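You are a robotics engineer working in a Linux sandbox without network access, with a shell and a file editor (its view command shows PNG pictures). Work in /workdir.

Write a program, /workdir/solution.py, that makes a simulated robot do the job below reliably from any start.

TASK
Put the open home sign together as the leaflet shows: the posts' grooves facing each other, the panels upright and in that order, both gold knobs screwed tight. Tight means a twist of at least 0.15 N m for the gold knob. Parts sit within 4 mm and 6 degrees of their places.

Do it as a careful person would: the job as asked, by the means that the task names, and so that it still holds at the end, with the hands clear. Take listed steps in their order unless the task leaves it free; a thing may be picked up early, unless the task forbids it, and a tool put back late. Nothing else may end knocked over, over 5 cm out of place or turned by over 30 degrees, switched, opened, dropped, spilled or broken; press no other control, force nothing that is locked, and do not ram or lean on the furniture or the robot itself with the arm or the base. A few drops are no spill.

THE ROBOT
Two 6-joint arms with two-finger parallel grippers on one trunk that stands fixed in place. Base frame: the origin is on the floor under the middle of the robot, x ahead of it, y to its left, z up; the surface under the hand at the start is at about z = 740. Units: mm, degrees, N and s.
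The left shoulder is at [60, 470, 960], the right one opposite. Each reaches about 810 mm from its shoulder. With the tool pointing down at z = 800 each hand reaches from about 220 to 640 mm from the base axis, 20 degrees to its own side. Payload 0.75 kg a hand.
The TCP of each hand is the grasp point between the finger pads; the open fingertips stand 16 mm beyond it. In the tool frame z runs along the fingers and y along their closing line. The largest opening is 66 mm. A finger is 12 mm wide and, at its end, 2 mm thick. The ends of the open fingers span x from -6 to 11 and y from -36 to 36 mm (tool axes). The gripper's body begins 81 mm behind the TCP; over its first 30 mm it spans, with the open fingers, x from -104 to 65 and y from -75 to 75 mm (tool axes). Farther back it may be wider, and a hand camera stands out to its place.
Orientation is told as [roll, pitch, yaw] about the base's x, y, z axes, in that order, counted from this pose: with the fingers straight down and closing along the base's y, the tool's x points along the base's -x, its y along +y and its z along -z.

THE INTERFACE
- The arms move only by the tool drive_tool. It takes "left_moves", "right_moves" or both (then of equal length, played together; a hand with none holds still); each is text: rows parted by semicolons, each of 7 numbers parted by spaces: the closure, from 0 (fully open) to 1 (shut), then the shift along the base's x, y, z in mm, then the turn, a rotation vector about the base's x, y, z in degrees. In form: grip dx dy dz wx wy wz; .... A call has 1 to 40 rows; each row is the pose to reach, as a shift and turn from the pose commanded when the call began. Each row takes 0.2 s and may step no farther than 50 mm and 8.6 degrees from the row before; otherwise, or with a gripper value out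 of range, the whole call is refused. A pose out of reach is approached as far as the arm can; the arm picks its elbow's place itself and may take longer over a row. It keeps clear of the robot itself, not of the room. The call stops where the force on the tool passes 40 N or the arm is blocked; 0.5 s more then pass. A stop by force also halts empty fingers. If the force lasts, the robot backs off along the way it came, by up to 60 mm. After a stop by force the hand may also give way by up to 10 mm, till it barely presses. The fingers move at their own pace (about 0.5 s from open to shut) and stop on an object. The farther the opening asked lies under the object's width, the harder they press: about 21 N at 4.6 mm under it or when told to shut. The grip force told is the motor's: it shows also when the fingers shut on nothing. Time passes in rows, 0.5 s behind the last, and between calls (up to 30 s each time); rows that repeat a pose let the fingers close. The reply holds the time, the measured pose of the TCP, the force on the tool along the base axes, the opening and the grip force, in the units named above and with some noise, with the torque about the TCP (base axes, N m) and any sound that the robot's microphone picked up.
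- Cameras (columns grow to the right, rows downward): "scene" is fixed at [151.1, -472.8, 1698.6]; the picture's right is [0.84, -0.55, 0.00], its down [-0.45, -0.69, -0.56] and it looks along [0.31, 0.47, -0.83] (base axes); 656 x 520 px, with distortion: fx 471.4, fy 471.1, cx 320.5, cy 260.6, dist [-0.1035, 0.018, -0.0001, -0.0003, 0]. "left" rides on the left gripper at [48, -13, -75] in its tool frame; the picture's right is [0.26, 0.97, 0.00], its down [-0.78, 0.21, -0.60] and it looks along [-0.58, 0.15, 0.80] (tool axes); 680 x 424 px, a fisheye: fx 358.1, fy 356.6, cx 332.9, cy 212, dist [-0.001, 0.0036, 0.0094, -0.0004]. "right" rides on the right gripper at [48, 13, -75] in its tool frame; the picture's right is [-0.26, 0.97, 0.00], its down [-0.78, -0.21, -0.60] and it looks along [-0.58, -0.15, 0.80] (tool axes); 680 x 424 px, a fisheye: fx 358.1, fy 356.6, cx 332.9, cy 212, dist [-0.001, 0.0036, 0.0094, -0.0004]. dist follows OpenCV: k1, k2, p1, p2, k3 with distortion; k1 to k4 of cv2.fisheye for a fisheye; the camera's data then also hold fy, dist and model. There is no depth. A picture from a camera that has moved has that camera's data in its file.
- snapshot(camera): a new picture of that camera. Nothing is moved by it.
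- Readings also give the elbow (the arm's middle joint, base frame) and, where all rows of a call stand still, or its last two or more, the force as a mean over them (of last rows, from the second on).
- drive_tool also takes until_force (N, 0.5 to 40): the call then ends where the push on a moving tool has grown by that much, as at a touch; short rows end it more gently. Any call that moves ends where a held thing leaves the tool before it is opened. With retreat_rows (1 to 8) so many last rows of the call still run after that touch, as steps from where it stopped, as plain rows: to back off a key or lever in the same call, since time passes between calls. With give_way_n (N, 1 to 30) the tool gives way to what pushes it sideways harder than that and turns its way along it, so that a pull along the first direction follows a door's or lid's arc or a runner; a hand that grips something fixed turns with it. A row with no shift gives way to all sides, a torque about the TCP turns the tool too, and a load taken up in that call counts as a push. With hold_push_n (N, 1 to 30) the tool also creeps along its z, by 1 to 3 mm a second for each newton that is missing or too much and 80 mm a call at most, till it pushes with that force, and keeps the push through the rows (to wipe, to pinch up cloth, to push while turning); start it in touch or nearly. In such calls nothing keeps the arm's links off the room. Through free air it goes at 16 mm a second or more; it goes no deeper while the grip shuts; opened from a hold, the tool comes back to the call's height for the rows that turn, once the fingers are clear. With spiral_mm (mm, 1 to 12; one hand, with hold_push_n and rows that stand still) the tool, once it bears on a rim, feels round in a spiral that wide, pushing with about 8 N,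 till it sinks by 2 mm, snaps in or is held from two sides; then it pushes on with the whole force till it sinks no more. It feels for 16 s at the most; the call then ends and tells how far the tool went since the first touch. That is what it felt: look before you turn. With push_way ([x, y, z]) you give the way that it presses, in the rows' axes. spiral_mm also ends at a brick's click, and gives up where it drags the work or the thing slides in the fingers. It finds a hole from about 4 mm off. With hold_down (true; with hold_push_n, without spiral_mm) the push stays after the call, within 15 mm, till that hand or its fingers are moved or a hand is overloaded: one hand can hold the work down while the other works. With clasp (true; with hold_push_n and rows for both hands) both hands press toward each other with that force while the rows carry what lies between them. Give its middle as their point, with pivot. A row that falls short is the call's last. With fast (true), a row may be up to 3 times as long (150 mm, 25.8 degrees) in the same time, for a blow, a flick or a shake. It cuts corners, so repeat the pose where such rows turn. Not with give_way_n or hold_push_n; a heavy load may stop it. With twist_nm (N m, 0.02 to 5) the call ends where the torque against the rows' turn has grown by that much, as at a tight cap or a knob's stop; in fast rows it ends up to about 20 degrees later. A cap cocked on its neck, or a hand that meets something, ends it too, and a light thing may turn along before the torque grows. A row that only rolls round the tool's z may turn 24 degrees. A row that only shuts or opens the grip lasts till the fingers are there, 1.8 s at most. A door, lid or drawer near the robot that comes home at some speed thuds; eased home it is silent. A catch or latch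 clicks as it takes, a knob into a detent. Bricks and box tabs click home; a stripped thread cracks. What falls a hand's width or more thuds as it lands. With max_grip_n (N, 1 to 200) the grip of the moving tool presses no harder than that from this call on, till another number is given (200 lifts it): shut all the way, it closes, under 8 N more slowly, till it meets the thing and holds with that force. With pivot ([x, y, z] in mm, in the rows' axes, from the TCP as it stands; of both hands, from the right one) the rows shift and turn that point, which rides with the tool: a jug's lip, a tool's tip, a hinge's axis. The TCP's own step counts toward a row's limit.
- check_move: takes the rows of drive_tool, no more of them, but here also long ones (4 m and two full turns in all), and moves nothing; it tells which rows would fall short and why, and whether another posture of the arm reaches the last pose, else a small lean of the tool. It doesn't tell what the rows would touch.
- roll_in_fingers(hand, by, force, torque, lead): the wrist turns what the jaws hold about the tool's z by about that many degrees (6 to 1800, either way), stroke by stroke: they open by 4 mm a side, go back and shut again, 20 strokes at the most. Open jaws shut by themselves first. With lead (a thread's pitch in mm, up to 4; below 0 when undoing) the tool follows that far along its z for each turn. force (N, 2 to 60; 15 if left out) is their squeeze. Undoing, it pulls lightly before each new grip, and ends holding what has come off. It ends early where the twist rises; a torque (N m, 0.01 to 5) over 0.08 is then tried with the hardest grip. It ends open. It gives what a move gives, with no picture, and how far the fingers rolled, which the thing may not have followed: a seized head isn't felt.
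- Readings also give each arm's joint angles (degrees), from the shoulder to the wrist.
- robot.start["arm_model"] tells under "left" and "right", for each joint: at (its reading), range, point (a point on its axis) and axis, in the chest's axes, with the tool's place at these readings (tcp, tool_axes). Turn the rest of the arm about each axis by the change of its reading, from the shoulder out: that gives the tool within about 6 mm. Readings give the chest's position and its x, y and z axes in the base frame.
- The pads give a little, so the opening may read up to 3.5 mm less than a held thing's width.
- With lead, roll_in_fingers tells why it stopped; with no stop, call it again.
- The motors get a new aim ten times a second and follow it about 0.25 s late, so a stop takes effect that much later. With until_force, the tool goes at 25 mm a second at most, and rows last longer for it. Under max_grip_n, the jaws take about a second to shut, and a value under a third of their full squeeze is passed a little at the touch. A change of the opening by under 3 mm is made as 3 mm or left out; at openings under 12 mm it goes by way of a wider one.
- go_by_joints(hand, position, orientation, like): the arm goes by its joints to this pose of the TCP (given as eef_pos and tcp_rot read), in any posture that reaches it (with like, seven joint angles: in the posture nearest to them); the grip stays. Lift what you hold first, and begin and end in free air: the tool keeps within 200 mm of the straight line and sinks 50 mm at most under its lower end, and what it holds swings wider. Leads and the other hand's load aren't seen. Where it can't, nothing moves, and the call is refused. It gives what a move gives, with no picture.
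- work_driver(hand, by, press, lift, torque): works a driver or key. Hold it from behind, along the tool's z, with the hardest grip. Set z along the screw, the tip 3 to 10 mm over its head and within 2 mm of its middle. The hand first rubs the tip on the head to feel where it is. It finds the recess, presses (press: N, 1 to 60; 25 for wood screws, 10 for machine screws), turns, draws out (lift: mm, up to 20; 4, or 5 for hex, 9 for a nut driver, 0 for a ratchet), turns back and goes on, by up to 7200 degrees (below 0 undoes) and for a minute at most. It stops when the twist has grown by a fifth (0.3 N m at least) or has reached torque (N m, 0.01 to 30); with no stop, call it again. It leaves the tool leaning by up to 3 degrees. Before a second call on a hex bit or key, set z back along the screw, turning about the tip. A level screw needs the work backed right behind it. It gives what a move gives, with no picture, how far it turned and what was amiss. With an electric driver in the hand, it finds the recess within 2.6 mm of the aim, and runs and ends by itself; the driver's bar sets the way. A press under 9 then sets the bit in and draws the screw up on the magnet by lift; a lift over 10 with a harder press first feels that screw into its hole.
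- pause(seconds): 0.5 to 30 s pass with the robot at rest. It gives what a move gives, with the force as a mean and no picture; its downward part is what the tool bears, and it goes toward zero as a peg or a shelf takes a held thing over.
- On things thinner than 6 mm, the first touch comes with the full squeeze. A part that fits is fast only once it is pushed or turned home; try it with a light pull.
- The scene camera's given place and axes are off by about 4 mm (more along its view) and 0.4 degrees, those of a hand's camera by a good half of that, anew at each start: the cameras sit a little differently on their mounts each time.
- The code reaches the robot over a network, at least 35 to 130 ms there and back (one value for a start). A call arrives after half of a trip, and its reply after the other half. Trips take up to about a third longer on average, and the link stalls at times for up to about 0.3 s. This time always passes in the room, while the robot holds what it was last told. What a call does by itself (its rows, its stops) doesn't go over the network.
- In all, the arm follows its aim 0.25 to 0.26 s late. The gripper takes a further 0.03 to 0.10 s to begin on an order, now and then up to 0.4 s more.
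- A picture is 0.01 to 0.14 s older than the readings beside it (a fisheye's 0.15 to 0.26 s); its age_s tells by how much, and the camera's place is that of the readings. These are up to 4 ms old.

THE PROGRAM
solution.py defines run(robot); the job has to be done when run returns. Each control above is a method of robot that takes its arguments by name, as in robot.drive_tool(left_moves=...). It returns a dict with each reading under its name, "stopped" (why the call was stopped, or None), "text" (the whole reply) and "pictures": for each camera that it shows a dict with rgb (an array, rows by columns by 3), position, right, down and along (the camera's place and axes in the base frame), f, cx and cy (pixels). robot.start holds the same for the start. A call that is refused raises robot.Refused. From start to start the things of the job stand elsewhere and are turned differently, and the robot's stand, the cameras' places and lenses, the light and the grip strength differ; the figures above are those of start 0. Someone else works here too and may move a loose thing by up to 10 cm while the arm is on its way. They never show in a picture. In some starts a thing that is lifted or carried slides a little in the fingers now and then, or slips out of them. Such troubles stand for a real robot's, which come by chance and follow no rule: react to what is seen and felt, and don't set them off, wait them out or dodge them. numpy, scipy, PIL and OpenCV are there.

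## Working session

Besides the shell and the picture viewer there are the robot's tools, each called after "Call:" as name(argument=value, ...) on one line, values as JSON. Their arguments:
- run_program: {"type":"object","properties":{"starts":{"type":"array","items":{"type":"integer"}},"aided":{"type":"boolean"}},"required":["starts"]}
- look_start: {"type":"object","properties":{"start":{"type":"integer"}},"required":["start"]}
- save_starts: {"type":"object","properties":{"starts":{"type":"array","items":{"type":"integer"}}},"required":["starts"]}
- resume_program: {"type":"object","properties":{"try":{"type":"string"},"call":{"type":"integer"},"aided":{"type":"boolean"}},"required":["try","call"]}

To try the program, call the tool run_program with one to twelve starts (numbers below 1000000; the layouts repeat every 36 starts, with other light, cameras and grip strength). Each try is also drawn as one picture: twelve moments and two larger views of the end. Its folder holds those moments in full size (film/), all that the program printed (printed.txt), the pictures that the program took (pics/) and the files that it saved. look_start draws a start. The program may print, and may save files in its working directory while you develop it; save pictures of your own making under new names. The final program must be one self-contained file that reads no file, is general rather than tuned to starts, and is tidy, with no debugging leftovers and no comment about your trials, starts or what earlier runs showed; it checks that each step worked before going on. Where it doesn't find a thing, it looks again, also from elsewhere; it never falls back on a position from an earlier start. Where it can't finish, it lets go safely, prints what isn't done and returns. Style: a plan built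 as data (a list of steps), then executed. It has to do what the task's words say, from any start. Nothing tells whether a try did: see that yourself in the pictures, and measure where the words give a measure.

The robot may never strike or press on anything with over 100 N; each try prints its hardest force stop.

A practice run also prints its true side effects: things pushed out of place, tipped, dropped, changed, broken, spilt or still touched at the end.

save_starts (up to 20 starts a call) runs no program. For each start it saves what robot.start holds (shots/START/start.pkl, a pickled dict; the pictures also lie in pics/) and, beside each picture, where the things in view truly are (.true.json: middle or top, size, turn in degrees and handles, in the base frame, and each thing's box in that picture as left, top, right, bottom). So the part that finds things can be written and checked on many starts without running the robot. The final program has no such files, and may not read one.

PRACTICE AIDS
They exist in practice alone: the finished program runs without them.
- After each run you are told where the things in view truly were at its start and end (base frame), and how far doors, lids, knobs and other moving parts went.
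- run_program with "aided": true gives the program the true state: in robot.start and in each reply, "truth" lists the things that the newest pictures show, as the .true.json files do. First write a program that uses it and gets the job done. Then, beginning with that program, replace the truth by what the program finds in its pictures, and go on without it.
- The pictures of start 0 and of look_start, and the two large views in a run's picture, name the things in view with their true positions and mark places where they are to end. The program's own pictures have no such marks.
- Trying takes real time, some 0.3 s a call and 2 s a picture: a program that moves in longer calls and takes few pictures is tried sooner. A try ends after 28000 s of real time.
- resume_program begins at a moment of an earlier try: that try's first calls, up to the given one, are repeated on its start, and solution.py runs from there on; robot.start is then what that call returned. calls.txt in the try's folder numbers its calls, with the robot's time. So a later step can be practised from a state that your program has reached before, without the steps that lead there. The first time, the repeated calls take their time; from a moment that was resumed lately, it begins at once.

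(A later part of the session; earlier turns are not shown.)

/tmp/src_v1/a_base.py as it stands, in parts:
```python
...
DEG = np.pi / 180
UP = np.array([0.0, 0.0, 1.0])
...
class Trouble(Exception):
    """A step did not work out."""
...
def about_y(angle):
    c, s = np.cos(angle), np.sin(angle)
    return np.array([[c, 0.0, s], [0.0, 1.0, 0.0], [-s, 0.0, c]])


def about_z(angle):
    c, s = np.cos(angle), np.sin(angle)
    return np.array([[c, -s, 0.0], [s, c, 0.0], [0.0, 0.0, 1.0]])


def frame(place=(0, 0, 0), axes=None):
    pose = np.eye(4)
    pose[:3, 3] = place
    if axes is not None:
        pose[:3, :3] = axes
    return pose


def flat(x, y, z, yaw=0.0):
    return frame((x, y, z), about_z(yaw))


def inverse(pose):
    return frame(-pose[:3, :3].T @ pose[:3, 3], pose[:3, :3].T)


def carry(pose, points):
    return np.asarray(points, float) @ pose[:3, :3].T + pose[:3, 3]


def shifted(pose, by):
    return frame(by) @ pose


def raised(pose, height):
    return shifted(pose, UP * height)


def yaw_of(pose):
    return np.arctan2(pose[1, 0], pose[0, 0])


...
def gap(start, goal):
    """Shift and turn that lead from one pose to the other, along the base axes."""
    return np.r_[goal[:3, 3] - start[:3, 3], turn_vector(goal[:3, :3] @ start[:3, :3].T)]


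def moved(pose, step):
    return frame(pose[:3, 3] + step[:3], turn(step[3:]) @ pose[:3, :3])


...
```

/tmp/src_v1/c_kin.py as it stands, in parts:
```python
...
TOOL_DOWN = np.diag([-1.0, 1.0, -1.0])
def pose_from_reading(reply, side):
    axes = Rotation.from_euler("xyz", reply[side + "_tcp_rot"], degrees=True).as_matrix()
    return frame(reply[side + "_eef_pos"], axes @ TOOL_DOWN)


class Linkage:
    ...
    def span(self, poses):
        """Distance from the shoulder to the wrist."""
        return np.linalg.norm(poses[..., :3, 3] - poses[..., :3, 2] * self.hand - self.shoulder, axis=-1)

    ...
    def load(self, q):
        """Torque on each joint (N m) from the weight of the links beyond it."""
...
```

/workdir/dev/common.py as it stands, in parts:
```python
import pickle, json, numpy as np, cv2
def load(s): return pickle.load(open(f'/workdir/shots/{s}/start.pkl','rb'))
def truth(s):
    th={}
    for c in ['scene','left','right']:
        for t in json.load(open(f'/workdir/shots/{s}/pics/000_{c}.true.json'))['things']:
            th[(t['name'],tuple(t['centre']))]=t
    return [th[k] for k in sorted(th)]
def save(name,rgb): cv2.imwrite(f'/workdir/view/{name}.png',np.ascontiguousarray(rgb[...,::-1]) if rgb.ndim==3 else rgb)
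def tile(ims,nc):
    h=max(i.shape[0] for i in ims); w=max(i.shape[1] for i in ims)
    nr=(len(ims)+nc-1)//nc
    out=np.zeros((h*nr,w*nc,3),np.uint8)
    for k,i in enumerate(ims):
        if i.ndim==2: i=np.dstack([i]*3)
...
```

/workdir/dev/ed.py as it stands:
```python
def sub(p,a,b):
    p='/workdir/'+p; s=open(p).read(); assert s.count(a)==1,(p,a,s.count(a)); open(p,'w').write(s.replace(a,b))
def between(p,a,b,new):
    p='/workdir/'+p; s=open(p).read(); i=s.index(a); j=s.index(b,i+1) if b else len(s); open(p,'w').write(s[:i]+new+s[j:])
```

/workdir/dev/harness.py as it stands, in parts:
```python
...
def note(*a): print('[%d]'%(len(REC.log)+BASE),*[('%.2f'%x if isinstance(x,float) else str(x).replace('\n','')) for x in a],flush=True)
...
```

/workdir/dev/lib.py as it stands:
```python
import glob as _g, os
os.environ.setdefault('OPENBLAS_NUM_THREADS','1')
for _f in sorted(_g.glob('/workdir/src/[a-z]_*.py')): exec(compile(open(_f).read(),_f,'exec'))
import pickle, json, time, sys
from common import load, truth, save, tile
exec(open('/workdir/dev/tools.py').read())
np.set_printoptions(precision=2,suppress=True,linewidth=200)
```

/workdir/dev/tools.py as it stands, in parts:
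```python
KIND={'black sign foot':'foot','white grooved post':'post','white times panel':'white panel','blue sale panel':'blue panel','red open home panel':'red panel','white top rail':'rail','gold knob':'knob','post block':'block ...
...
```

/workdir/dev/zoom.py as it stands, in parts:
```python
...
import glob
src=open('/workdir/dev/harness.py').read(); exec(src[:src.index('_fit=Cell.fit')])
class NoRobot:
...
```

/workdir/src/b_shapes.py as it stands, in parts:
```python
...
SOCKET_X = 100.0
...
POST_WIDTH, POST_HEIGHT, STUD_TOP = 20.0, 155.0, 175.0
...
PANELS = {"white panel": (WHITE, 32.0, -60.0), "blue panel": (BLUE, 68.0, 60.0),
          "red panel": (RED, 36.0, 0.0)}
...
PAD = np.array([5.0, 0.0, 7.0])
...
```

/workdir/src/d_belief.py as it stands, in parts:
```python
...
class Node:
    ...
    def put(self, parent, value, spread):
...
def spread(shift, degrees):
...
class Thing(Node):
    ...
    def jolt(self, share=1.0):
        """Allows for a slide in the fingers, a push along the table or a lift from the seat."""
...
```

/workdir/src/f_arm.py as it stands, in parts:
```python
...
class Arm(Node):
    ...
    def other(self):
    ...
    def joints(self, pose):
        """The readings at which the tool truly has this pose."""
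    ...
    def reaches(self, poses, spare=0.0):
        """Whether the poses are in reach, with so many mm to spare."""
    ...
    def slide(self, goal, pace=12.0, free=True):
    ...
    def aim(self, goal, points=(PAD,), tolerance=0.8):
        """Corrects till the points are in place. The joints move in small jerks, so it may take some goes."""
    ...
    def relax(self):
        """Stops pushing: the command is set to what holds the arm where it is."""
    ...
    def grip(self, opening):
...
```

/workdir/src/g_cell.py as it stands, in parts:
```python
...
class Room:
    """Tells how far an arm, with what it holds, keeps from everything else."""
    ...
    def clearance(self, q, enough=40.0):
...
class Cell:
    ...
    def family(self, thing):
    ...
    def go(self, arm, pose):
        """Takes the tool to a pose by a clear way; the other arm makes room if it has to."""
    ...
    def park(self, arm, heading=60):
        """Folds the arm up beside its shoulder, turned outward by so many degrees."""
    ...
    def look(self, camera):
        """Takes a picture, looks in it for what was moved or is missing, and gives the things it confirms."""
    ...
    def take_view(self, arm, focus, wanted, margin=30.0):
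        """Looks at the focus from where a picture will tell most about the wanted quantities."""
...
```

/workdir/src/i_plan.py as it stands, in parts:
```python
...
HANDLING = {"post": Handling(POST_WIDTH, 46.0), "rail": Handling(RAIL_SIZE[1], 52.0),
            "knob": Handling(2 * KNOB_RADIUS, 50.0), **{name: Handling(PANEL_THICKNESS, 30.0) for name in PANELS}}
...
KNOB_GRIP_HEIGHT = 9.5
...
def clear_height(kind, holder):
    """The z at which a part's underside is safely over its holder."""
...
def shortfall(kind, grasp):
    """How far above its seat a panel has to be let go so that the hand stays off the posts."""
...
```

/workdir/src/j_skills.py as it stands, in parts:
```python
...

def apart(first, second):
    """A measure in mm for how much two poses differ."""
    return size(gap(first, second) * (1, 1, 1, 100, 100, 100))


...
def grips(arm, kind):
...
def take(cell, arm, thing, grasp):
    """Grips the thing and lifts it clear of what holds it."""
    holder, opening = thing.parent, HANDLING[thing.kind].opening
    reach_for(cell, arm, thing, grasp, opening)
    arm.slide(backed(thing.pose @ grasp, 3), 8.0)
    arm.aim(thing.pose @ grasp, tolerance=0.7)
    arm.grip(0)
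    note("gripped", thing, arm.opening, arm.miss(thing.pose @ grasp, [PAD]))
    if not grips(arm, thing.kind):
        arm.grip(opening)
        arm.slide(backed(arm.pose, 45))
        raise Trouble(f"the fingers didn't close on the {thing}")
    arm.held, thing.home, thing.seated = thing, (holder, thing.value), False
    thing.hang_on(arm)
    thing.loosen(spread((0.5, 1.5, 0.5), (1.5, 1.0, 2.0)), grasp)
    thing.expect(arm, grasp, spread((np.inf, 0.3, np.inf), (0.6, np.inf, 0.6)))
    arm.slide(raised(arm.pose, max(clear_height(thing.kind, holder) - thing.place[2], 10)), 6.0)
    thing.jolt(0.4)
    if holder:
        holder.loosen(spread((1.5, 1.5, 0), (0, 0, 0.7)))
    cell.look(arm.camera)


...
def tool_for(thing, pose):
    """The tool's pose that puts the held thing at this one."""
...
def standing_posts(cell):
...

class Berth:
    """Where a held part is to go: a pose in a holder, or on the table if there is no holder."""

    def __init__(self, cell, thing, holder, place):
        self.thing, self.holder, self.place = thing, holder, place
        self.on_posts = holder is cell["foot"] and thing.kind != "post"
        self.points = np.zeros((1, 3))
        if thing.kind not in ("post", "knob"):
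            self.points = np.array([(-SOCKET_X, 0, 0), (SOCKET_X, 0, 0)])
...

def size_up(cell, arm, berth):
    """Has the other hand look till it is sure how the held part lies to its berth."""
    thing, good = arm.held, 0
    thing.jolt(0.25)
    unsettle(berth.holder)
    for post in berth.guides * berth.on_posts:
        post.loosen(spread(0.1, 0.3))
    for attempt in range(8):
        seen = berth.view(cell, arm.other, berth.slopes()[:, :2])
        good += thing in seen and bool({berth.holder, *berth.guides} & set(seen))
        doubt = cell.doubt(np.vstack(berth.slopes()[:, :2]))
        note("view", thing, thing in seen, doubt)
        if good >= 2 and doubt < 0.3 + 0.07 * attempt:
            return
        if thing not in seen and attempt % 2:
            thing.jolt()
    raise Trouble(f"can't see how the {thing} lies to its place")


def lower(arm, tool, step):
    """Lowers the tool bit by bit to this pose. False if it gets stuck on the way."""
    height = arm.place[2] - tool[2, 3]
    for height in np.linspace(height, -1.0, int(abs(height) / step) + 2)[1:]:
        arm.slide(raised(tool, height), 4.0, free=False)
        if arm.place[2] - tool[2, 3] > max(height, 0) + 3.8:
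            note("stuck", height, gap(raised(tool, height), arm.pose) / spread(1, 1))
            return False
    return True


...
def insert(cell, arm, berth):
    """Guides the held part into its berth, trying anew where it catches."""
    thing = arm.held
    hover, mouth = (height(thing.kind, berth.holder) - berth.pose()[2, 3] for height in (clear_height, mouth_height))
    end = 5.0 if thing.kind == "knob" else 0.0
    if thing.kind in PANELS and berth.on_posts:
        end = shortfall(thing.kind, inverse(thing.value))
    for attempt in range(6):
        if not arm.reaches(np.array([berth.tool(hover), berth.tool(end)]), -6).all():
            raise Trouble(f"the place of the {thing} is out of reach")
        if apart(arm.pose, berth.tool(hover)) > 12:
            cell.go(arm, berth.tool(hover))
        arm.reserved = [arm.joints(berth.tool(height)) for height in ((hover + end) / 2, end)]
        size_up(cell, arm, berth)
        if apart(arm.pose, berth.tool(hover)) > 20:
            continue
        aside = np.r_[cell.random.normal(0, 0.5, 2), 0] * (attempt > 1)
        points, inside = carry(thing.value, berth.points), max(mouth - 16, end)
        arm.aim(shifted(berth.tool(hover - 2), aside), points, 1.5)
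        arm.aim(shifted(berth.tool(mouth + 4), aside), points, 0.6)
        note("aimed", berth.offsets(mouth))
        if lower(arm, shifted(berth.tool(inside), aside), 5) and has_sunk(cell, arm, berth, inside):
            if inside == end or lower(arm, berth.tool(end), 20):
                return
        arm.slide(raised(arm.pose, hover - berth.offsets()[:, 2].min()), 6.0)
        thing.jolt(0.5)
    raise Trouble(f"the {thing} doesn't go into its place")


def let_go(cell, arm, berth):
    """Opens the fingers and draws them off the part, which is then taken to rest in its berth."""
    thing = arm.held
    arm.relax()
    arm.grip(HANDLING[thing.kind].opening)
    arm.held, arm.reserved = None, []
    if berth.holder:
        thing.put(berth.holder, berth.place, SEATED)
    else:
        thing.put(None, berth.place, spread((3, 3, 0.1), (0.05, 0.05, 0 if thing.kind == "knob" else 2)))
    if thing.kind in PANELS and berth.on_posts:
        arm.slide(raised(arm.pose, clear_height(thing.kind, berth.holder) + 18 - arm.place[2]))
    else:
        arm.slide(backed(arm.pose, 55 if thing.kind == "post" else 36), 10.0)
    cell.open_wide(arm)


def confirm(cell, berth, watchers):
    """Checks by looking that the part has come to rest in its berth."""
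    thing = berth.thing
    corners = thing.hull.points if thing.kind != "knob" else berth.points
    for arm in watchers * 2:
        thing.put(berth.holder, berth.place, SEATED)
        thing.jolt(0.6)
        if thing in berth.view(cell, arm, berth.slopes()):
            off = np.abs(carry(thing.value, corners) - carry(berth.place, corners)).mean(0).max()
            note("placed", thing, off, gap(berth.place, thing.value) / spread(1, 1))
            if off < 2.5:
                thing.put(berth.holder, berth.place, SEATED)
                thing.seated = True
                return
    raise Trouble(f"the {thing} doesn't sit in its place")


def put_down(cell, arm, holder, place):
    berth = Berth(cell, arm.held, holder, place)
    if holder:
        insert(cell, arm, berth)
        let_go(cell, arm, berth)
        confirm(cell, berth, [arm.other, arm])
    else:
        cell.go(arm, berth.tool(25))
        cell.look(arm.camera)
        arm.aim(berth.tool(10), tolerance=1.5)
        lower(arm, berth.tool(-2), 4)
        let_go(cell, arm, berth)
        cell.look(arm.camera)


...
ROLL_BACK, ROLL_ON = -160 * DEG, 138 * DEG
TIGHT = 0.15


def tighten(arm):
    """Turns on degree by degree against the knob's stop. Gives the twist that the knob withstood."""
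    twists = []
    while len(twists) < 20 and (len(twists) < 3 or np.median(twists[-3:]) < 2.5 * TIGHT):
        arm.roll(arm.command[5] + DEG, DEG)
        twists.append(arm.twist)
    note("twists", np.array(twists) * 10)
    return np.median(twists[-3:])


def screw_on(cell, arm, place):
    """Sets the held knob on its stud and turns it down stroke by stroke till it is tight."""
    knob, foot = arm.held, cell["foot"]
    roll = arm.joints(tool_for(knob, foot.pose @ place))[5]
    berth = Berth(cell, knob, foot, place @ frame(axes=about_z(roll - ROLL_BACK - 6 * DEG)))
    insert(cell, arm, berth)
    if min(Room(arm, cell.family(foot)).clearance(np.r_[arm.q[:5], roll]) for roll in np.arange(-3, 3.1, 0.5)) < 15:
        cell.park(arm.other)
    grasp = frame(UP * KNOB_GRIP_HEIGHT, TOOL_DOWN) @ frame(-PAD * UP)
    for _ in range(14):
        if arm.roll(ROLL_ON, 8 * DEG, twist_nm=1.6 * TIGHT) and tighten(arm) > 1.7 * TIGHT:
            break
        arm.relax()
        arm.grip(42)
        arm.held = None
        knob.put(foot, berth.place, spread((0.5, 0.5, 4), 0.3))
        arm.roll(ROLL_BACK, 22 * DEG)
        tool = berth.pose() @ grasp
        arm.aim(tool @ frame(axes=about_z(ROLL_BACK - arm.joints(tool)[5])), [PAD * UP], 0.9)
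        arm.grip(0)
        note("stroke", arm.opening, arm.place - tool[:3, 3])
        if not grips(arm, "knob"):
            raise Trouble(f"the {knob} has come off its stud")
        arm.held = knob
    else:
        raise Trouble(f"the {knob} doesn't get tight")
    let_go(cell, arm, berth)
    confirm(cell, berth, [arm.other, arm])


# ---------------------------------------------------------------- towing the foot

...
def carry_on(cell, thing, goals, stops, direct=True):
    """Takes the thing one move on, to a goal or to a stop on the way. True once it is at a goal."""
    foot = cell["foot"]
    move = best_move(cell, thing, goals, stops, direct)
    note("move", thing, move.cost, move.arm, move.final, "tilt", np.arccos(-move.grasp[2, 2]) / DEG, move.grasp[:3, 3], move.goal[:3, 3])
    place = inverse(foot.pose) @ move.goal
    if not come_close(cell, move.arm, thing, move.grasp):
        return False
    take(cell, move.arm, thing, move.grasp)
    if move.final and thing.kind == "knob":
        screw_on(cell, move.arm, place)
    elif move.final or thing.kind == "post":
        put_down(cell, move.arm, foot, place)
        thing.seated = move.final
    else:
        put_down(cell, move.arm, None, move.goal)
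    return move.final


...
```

```bash
cd /workdir; grep -h -E "twists|stroke" runs/019_start0/notes.txt runs/019_start3/notes.txt | cut -c1-200; ls runs/019_start3 | grep -v "^o"; tail -5 runs/019_start3/notes.txt; cat > dev/tw.py <<'E'
from lib import *
run=sys.argv[1]; B,st,log,F=pickle.load(open(f'/workdir/runs/{run}/log.pkl','rb'))
lo,hi,side=int(sys.argv[2]),int(sys.argv[3]),sys.argv[4]
for k,(n,kw,o) in enumerate(log):
    k+=B+1
    if lo<=k<=hi and n=='drive_tool' and side+'_moves' in kw:
        P=pose_from_reading(o,side)
        print(k,len(kw[side+'_moves'].split(';')),kw.get('twist_nm',''),'roll %.1f'%o[side+'_joint angles'][6],'tw %.2f'%(-P[:3,2]@o[side+'_torque']),'w',o[side+'_gripper_width'],o[side+'_grasp_force'],'z %.1f'%P[2,3],(o['stopped'] or '')[:60])
E
cat dev/tools.py
```

```text
[461] stroke 24.00 [0.3 0.9 0.2]
[471] stroke 24.00 [-0.3 -0.2 -0.1]
[479] stroke 22.30 [-0.7 -0.2  1.2]
[488] stroke 24.00 [ 0.3  0.  -0.1]
[496] stroke 22.30 [-0.2 -0.2  1.1]
[504] stroke 24.00 [-0.4  0.1  0.1]
[512] stroke 22.30 [-0.8  0.1  0.2]
[534] twists [0.6 1.1 2.7 3.4 3.7 3.1 3.  2.7 2.8 3.1 2.7 2.4 2.9 2.4 2.4 2.3 2.1 2.5 2.1 1.4]
[542] stroke 24.00 [0.3 0.  2.7]
[571] stroke 22.30 [ 0.6 -0.2  1.4]
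[579] stroke 23.90 [0.1 0.2 0.6]
[587] stroke 22.40 [-0.5 -0.4  1. ]
[595] stroke 23.70 [ 0.5 -0.4  0.5]
[603] stroke 22.70 [ 0.2 -0.8  0.8]
[611] stroke 23.20 [ 0.5 -0.9  1. ]
[619] stroke 23.90 [ 0.1 -0.2  0.9]
[633] twists [0.4 1.6 2.3 2.8 3.2 3.3 3.6 3.5 3.7 3.7 4.4 4.3]
calls.txt
film
film.png
log.pkl
notes.txt
pics
printed.txt
solution.py
    ~~~~~~~^^^^^^^^^^^^^^^^^^^^^^^^^^^^^^^^^^^^^^^^^^^^^^^^^^^^^^^^^^^^^^^^^^^^^^^^^^^^^^^^^^^^
  File "solution.py", line 1082, in go
    raise Trouble(f"no clear way for the {arm}")
<run_path>.Trouble: no clear way for the left arm

KIND={'black sign foot':'foot','white grooved post':'post','white times panel':'white panel','blue sale panel':'blue panel','red open home panel':'red panel','white top rail':'rail','gold knob':'knob','post block':'block','panel stand':'stand','sign leaflet':'leaflet'}
def true_pose(t):
    p=flat(t['centre'][0],t['centre'][1],t['foot_top_z'][0],t['yaw']*DEG)
    return p@frame((0,-96.5,0)) if 'leaflet' in t['name'] else p
def overlay(pic,z=1,outline=None):
    o=outline or getattr(pic,'outline',None)
    im=cv2.resize((255*(pic.rgb/255.)**.8).astype(np.uint8),None,fx=z,fy=z,interpolation=cv2.INTER_CUBIC)
    if o is None or len(o.own)==0: return im
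    sp=pic.camera.project(o.points())
    miss=getattr(o,'miss',np.zeros(len(sp))); cl=getattr(o,'clarity',np.ones(len(sp)))
    for s,m,c,cr in zip(sp,miss,cl,o.crease):
        col=(255,0,255) if c<.25 else (255,0,0) if abs(m)>1.2 else (0,120,255) if cr else (0,255,0)
        cv2.circle(im,(int(((s[0]+.5)*z-.5)*16),int(((s[1]+.5)*z-.5)*16)),14 if z>1 else 10,col,-1,cv2.LINE_AA,4)
    return im
def versus(cell,T,names=None):
    out=[]
    for th in cell.things.values():
        c=[t for t in T if KIND.get(t['name'])==th.kind]
        if not c or (names and th.name not in names): continue
        if not th.known: out.append(th.name+' MISSING'); continue
        mid=carry(th.pose,(0,96.5,132) if th.kind=='leaflet' else th.hull.middle)
        t=min(c,key=lambda t:size(t['centre']-mid)); d=mid-t['centre']
        a=0 if th.kind=='knob' else wrap(yaw_of(th.pose)-t['yaw']*DEG,np.pi if th.kind in('foot','rail') else 2*np.pi)/DEG
        out.append('%s %.1f,%.1f,%.1f/%.0f'%(th.name[:3]+th.kind[:1],*d,a))
    return ' | '.join(out)
def held_error(cell,th,T):
    c=[t for t in T if KIND.get(t['name'])==th.kind]; f=[t for t in T if KIND.get(t['name'])=='foot']
    if not c or not f: return ''
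    mid=carry(th.pose,th.hull.middle); t=min(c,key=lambda t:size(t['centre']-mid)); zs=carry(th.pose,th.hull.points)[:,2]
    d=mid-t['centre']-(carry(cell['foot'].pose,(0,0,12))-f[0]['centre'])
    return 'err %.1f,%.1f,%.1f zspan %.1f/%.0f'%(*d,np.ptp(zs),np.ptp(t['foot_top_z']))
```

```bash
cd /workdir; L=$(grep -h " move .*knob" runs/019_start3/notes.txt); echo "$L" | cut -c1-200; python dev/tw.py 019_start3 600 640 left; python dev/tw.py 019_start3 600 640 right; tail -c 1500 runs/019_start3/printed.txt
```

```text
[37] move second knob 6.27 left arm False tilt 52.00 [-4.2  3.5 13.8] [400. 360. 740.]
[531] move second knob 0.00 left arm True tilt 0.00 [ 0.   0.  16.5] [370.5 101.9 912.9]
[640] move first knob 6.28 left arm False tilt 0.00 [ 0.   0.  16.5] [370. 210. 740.]
600 10  roll 11.1 tw -0.02 w 41.7 0.2 z 929.3 
601 7  roll 159.6 tw 0.01 w 41.7 0.1 z 929.3 
602 6  roll 159.8 tw 0.03 w 41.7 0.0 z 929.7 
603 3  roll 159.9 tw -0.04 w 22.7 26.4 z 929.8 
604 20 0.24 roll 11.8 tw 0.05 w 22.4 25.0 z 930.8 
605 19 0.24 roll -137.4 tw 0.04 w 22.3 24.5 z 929.4 
606 2  roll -137.4 tw -0.01 w 22.3 25.7 z 929.4 
607 3  roll -137.4 tw 0.01 w 42.3 0.2 z 929.5 
608 10  roll 10.9 tw -0.02 w 42.3 0.1 z 929.8 
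609 7  roll 159.3 tw -0.02 w 42.3 0.1 z 930.1 
610 6  roll 159.9 tw 0.02 w 42.3 0.1 z 929.9 
611 3  roll 159.9 tw 0.01 w 23.2 26.3 z 930.0 
612 20 0.24 roll 11.6 tw 0.06 w 23.1 25.9 z 929.8 
613 19 0.24 roll -137.5 tw 0.07 w 22.8 26.3 z 929.8 
614 2  roll -137.4 tw -0.00 w 22.8 26.2 z 929.8 
615 3  roll -137.3 tw -0.01 w 41.9 0.0 z 929.9 
616 10  roll 10.7 tw 0.01 w 41.9 0.0 z 930.5 
617 7  roll 159.5 tw 0.01 w 41.9 0.1 z 930.7 
618 6  roll 159.8 tw -0.06 w 41.9 0.1 z 929.8 
619 3  roll 159.9 tw 0.01 w 23.9 26.0 z 929.9 
620 20 0.24 roll 26.8 tw -0.07 w 22.3 26.4 z 929.7 stopped in row 19 (left hand): the torque grew by the amount
621 2  roll 27.1 tw -0.00 w 22.3 26.3 z 930.7 
622 2  roll 26.7 tw 0.04 w 22.3 25.5 z 930.9 
623 2  roll 26.1 tw 0.16 w 22.3 26.0 z 931.2 
624 2  roll 25.7 tw 0.23 w 22.3 26.3 z 931.3 
625 2  roll 25.3 tw 0.28 w 22.3 26.3 z 931.5 
626 2  roll 24.5 tw 0.32 w 22.3 26.3 z 931.6 
627 2  roll 23.4 tw 0.33 w 22.3 25.7 z 931.7 
628 2  roll 22.4 tw 0.36 w 22.3 26.1 z 931.8 
629 2  roll 21.5 tw 0.35 w 22.3 26.0 z 931.9 
630 2  roll 20.7 tw 0.37 w 22.3 25.9 z 932.0 
631 2  roll 19.6 tw 0.37 w 22.4 25.8 z 932.4 
632 2  roll 18.9 tw 0.44 w 22.4 25.5 z 932.4 
633 2  roll 17.8 tw 0.43 w 22.4 26.4 z 932.6 
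634 2  roll 18.2 tw 0.07 w 22.4 25.7 z 933.1 
635 3  roll 18.2 tw -0.02 w 50.4 0.0 z 933.7 
636 9  roll 18.5 tw -0.06 w 50.4 0.0 z 977.0 
637 3  roll 18.7 tw 0.03 w 65.9 0.0 z 977.2 
638 8  roll -79.5 tw 0.02 w 65.9 0.1 z 987.6 
FAIL step 9 call 642: Trouble('no clear way for the left arm') | stuck 0 tows 8 trouble 0
```

```bash
cd /workdir; cat > dev/t10.py <<'E'
from lib import *
for s in range(36):
    T=truth(s); g=lambda n:[t for t in T if KIND[t['name']]==n]
    print(s,'block',[(t['centre'][:2],t['yaw']) for t in g('block')],'posts',[t['yaw'] for t in g('post')],'stand',[t['yaw'] for t in g('stand')],[g(n)[0]['yaw'] for n in PANELS if g(n)],'foot',[t['yaw'] for t in g('foot')])
E
python dev/t10.py | head -40
```

```text
0 block [([460.0, 168.0], -120.0)] posts [-120.0, -120.0] stand [-121.0] [-121.0, -121.0, -121.0] foot [172.0]
1 block [([481.0, 239.0], -85.0)] posts [-85.0, -85.0] stand [-117.0] [-117.0, -117.0, -117.0] foot [159.0]
2 block [([415.0, 87.0], -98.0)] posts [-98.0, -98.0] stand [-106.0] [-106.0, -106.0, -106.0] foot [11.0]
3 block [([511.0, 222.0], -123.0)] posts [-123.0, -123.0] stand [-81.0] [-81.0, -81.0, -81.0] foot [-2.0]
4 block [([534.0, 228.0], -91.0)] posts [-91.0, -91.0] stand [-73.0] [-73.0, -73.0, -73.0] foot [-91.0]
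5 block [([493.0, 255.0], -91.0)] posts [-91.0, -91.0] stand [-65.0] [-65.0, -65.0, -65.0] foot [-80.0]
6 block [([543.0, 247.0], -111.0)] posts [-111.0, -111.0] stand [-106.0] [-106.0, -106.0, -106.0] foot [106.0]
7 block [([364.0, 137.0], -74.0)] posts [-74.0, -74.0] stand [-76.0] [-76.0, -76.0, -76.0] foot [-111.0]
8 block [([528.0, 323.0], -89.0)] posts [-89.0, -89.0] stand [-115.0] [-115.0, -115.0, -115.0] foot [129.0]
9 block [([541.0, 270.0], -78.0)] posts [-78.0, -78.0] stand [-57.0] [-57.0, -57.0, -57.0] foot [-65.0]
10 block [([522.0, 189.0], -123.0)] posts [-123.0, -123.0] stand [-94.0] [-94.0, -94.0, -94.0] foot [2.0]
11 block [([423.0, 234.0], -89.0)] posts [-89.0, -89.0] stand [-108.0] [-108.0, -108.0, -108.0] foot [-160.0]
12 block [([372.0, 78.0], -65.0)] posts [-65.0, -65.0] stand [-77.0] [-77.0, -77.0, -77.0] foot [177.0]
13 block [([529.0, 173.0], -77.0)] posts [-77.0, -77.0] stand [-87.0] [-87.0, -87.0, -87.0] foot [-74.0]
14 block [([484.0, 260.0], -85.0)] posts [-85.0, -85.0] stand [-105.0] [-105.0, -105.0, -105.0] foot [-176.0]
15 block [([384.0, 252.0], -75.0)] posts [-75.0, -75.0] stand [-102.0] [-102.0, -102.0, -102.0] foot [-63.0]
16 block [([360.0, 234.0], -77.0)] posts [-77.0, -77.0] stand [-67.0] [-67.0, -67.0, -67.0] foot [115.0]
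17 block [([510.0, 235.0], -90.0)] posts [-90.0, -90.0] stand [-76.0] [-76.0, -76.0, -76.0] foot [-158.0]
18 block [([478.0, 149.0], -84.0)] posts [-84.0, -84.0] stand [-61.0] [-61.0, -61.0, -61.0] foot [83.0]
19 block [([529.0, 283.0], -101.0)] posts [-101.0, -101.0] stand [-116.0] [-116.0, -116.0, -116.0] foot [-93.0]
20 block [([369.0, 174.0], -102.0)] posts [-102.0, -102.0] stand [] [-109.0, -109.0, -109.0] foot [7.0]
21 block [([505.0, 178.0], -62.0)] posts [-62.0, -62.0] stand [-64.0] [-64.0, -64.0, -64.0] foot [-127.0]
22 block [([466.0, 190.0], -97.0)] posts [-97.0, -97.0] stand [-107.0] [-107.0, -107.0, -107.0] foot [64.0]
23 block [([377.0, 300.0], -94.0)] posts [-94.0, -94.0] stand [-93.0] [-93.0, -93.0, -93.0] foot [144.0]
24 block [([428.0, 36.0], -112.0)] posts [-112.0, -112.0] stand [-68.0] [-68.0, -68.0, -68.0] foot [-13.0]
25 block [([552.0, 178.0], -87.0)] posts [-87.0, -87.0] stand [-64.0] [-64.0, -64.0, -64.0] foot [173.0]
26 block [([420.0, 127.0], -80.0)] posts [-80.0, -80.0] stand [-121.0] [-121.0, -121.0, -121.0] foot [-17.0]
27 block [([443.0, 174.0], -90.0)] posts [-90.0, -90.0] stand [-79.0] [-79.0, -79.0, -79.0] foot [-152.0]
28 block [([537.0, 340.0], -93.0)] posts [-93.0, -93.0] stand [-76.0] [-76.0, -76.0, -76.0] foot [-179.0]
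29 block [([516.0, 312.0], -112.0)] posts [-112.0, -112.0] stand [-74.0] [-74.0, -74.0, -74.0] foot [160.0]
30 block [([486.0, 176.0], -75.0)] posts [-75.0, -75.0] stand [-104.0] [-104.0, -104.0, -104.0] foot [141.0]
31 block [([418.0, 215.0], -56.0)] posts [-56.0, -56.0] stand [-79.0] [-79.0, -79.0, -79.0] foot [-178.0]
32 block [([366.0, 143.0], -78.0)] posts [-78.0, -78.0] stand [-98.0] [-98.0, -98.0, -98.0] foot [85.0]
33 block [([555.0, 198.0], -80.0)] posts [-80.0, -80.0] stand [-61.0] [-61.0, -61.0, -61.0] foot [69.0]
34 block [([384.0, 144.0], -80.0)] posts [-80.0, -80.0] stand [-79.0] [-79.0, -79.0, -79.0] foot [-113.0]
35 block [([481.0, 322.0], -88.0)] posts [-88.0, -88.0] stand [-98.0] [-98.0, -98.0, -98.0] foot [-80.0]
```

```bash
cd /workdir; cp -r src /tmp/src_019; cat > /tmp/e1.py <<'E'
import sys; sys.path.insert(0,'/workdir/dev')
from ed import *
J='src/j_skills.py'
between(J,'class Berth:','def size_up(','''Stage = namedtuple("Stage", "height shift tilt checked", defaults=(0.0, 0.0, 0.0, False))


class Berth:
    """Where a held part is to go: a pose in a holder, or on the table if there is no holder."""

    def __init__(self, cell, thing, holder, place):
        self.thing, self.holder, self.place = thing, holder, place
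        self.on_posts = holder is cell["foot"] and thing.kind != "post"
        self.in_grooves = self.on_posts and thing.kind in PANELS
        self.points = np.zeros((1, 3))
        if thing.kind not in ("post", "knob"):
            self.points = np.array([(-SOCKET_X, 0, 0), (SOCKET_X, 0, 0)])
        self.guides = [holder] * len(self.points)
        if self.on_posts:
            self.guides = [standing_posts(cell)[int(x > 0)] for x in carry(place, self.points)[:, 0]]

    def pose(self, stage=Stage()):
        """The part's pose at a stage of its way in; it follows the tops of the posts that guide the part."""
        place = self.place
        if self.on_posts:
            tops = np.array([carry(post.value, UP * POST_HEIGHT) for post in self.guides])
            yaw = np.arctan2(*(tops[-1] - tops[0])[1::-1]) if len(tops) > 1 else yaw_of(place)
            place = flat(*tops.mean(0)[:2], place[2, 3], yaw)
        place = place @ frame((stage.shift, 0, stage.height), about_y(stage.tilt))
        return place if self.holder is None else self.holder.pose @ place

    def tool(self, stage=Stage()):
        return tool_for(self.thing, self.pose(stage))

    def ways_in(self):
        """Lists of stages: clear above the berth, just before it, and then into it.

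        A panel has half a millimetre of play between the grooves. So one corner goes in first, with room
        to spare, and leans its post outward, which makes room for the other corner.
        """
        kind = self.thing.kind
        hover, mouth = (height(kind, self.holder) - self.pose()[2, 3] for height in (clear_height, mouth_height))
        if not self.in_grooves:
            end = 5.0 * (kind == "knob")
            return [[Stage(hover), Stage(mouth + 4), Stage(max(mouth - 16, end), checked=True), Stage(end)]]
        end = min(shortfall(kind, inverse(self.thing.value)), mouth - 16)
        return [[Stage(hover), Stage(mouth + 11, -1.8 * lead, 4 * DEG * lead), Stage(mouth, -1.8 * lead, 4 * DEG * lead, True),
                 Stage(mouth, 2.6 * lead, 4 * DEG * lead), Stage(mouth - 7, 2.3 * lead, 0.0, True), Stage(mouth - 16),
                 Stage(end)] for lead in (1, -1)]

    def offsets(self, stage=Stage()):
        return carry(self.thing.pose, self.points) - carry(self.pose(stage), self.points)

    def slopes(self):
        return np.array([self.thing.slopes(guide, [point]) for guide, point in zip(self.guides, self.points)])

    def view(self, cell, arm, slopes):
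        return cell.take_view(arm, carry(self.thing.pose, self.points.mean(0)), np.vstack(slopes))


''')
between(J,'def lower(','def let_go(','''def lower(arm, tool):
    """Lowers the tool bit by bit to this pose. False if it gets stuck on the way."""
    start = arm.pose
    step = gap(start, raised(tool, -0.7))
    count = int(abs(step[2]) / (6 if abs(step[2]) < 25 else 18)) + 1
    for k in range(1, count + 1):
        goal = moved(start, step * k / count)
        arm.slide(goal, 4.0, free=False)
        if arm.place[2] > goal[2, 3] + 4.2:
            note("stuck", step[2] * k / count, gap(goal, arm.pose) / spread(1, 1))
            return False
    return True


def has_sunk(cell, arm, berth, stage):
    """Whether the other hand sees the held part down at this stage, rather than caught and turned."""
    arm.held.jolt(0.3)
    seen = cell.look(arm.other.camera)
    for _ in range(3):
        if arm.held in seen:
            note("sunk", berth.offsets(stage))
            return berth.offsets(stage)[:, 2].max() < 3.6
        arm.held.jolt()
        seen = berth.view(cell, arm.other, berth.slopes()[:, 2:])
    return False


def way_in(arm, berth, attempt):
    """The way in that stretches the arm least; further attempts take turns."""
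    ways = [(np.array([berth.tool(stage) for stage in way]), way) for way in berth.ways_in()]
    ways = [(arm.link.span(tools).max(), way) for tools, way in ways if arm.reaches(tools, -6).all()]
    if not ways:
        raise Trouble(f"the place of the {berth.thing} is out of reach")
    return sorted(ways)[attempt // 2 % len(ways)][1]


def insert(cell, arm, berth):
    """Guides the held part into its berth, trying anew where it catches."""
    thing = arm.held
    for attempt in range(6):
        way = way_in(arm, berth, attempt)
        if apart(arm.pose, berth.tool(way[0])) > 12:
            cell.go(arm, berth.tool(way[0]))
        arm.reserved = [arm.joints(berth.tool(stage)) for stage in (way[2], way[-1])]
        size_up(cell, arm, berth)
        hover, first, *stages = way_in(arm, berth, attempt)
        if apart(arm.pose, berth.tool(hover)) > 20:
            continue
        aside = np.r_[cell.random.normal(0, 0.5, 2), 0] * (attempt > 1)
        points = carry(thing.value, berth.points)
        arm.aim(shifted(berth.tool(first._replace(height=hover.height - 2)), aside), points, 1.5)
        arm.aim(shifted(berth.tool(first), aside), points, 0.6)
        note("aimed", berth.offsets(first))
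        if all(lower(arm, shifted(berth.tool(stage), aside)) and (not stage.checked or has_sunk(cell, arm, berth, stage))
               for stage in stages):
            return
        note("CAUGHT", thing)
        lift(arm, hover.height - berth.offsets()[:, 2].min())
        thing.jolt(0.5)
    raise Trouble(f"the {thing} doesn't go into its place")


''')
sub(J,'    if thing.kind in PANELS and berth.on_posts:\n        arm.slide(raised(arm.pose, clear_height(thing.kind, berth.holder) + 18 - arm.place[2]))',
 '    if berth.in_grooves:\n        lift(arm, clear_height(thing.kind, berth.holder) + 18 - arm.place[2], 12.0)')
sub(J,'cell.go(arm, berth.tool(25))','cell.go(arm, berth.tool(Stage(25)))')
sub(J,'arm.aim(berth.tool(10), tolerance=1.5)\n        lower(arm, berth.tool(-2), 4)','arm.aim(berth.tool(Stage(10)), tolerance=1.5)\n        lower(arm, berth.tool(Stage(-2)))')
sub(J,'    arm.slide(raised(arm.pose, max(clear_height(thing.kind, holder) - thing.place[2], 10)), 6.0)','    lift(arm, max(clear_height(thing.kind, holder) - thing.place[2], 10))')
sub(J,'def apart(first, second):','''def lift(arm, height, pace=6.0):
    """Raises the tool that far, or as far as it can go."""
    heights = np.linspace(height, 0, 12)
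    reached = arm.reaches(np.array([raised(arm.pose, height) for height in heights]), -6.5)
    if reached.any():
        arm.slide(raised(arm.pose, heights[reached.argmax()]), pace)


def apart(first, second):''')
between(J,'def tighten(arm):','# ---------------------------------------------------------------- towing','''def tighten(arm):
    """Turns on degree by degree against the knob's stop, till the twist is ample or the fingers slip. Gives its peak."""
    twists, peak = [0.0], 0.0
    for _ in range(12):
        arm.roll(arm.command[5] + DEG, DEG)
        twists.append(arm.twist)
        peak = max(peak, np.mean(twists[-2:]))
        if peak > 2.1 * TIGHT or (peak > 1.7 * TIGHT and np.mean(twists[-2:]) < peak - 0.03):
            break
    note("twists", np.array(twists) * 10)
    return peak


def set_on_stud(cell, arm, place):
    knob, foot = arm.held, cell["foot"]
    roll = arm.joints(tool_for(knob, foot.pose @ place))[5]
    berth = Berth(cell, knob, foot, place @ frame(axes=about_z(roll - ROLL_BACK - 6 * DEG)))
    insert(cell, arm, berth)
    arm.held, arm.reserved = None, []
    knob.put(foot, berth.place, spread((0.5, 0.5, 4), 0.3))
    return berth


def grip_knob(arm, berth):
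    """Takes a new grip on the knob on its stud, with the wrist turned all the way back."""
    arm.relax()
    arm.grip(42)
    arm.roll(ROLL_BACK, 22 * DEG)
    tool = berth.pose() @ KNOB_GRASP
    arm.aim(tool @ frame(axes=about_z(ROLL_BACK - arm.joints(tool)[5])), [PAD * UP], 0.9)
    arm.grip(0)
    note("stroke", arm.opening, arm.place - tool[:3, 3])


def screw_down(cell, arm, berth):
    """Turns the knob between the fingers down its stud, stroke by stroke, till it is tight."""
    knob = berth.thing
    if min(Room(arm, cell.family(berth.holder)).clearance(np.r_[arm.q[:5], roll]) for roll in np.arange(-3, 3.1, 0.5)) < 15:
        cell.park(arm.other)
    for _ in range(14):
        if not grips(arm, "knob"):
            raise Trouble(f"the {knob} has come off its stud")
        if arm.roll(ROLL_ON, 8 * DEG, twist_nm=1.6 * TIGHT) and tighten(arm) > 1.6 * TIGHT:
            let_go(cell, arm, berth)
            confirm(cell, berth, [arm.other, arm])
            return
        grip_knob(arm, berth)
    raise Trouble(f"the {knob} doesn't get tight")


''')
sub(J,'TIGHT = 0.15\n','TIGHT = 0.15\nKNOB_GRASP = frame(UP * KNOB_GRIP_HEIGHT, TOOL_DOWN) @ frame(-PAD * UP)\n')
sub(J,'        screw_on(cell, move.arm, place)','        screw_down(cell, move.arm, set_on_stud(cell, move.arm, place))')
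sub(J,'    thing = arm.held\n    arm.relax()\n    arm.grip(HANDLING','    thing = berth.thing\n    arm.relax()\n    arm.grip(HANDLING')
E
python /tmp/e1.py
```

```text
(no output)
```

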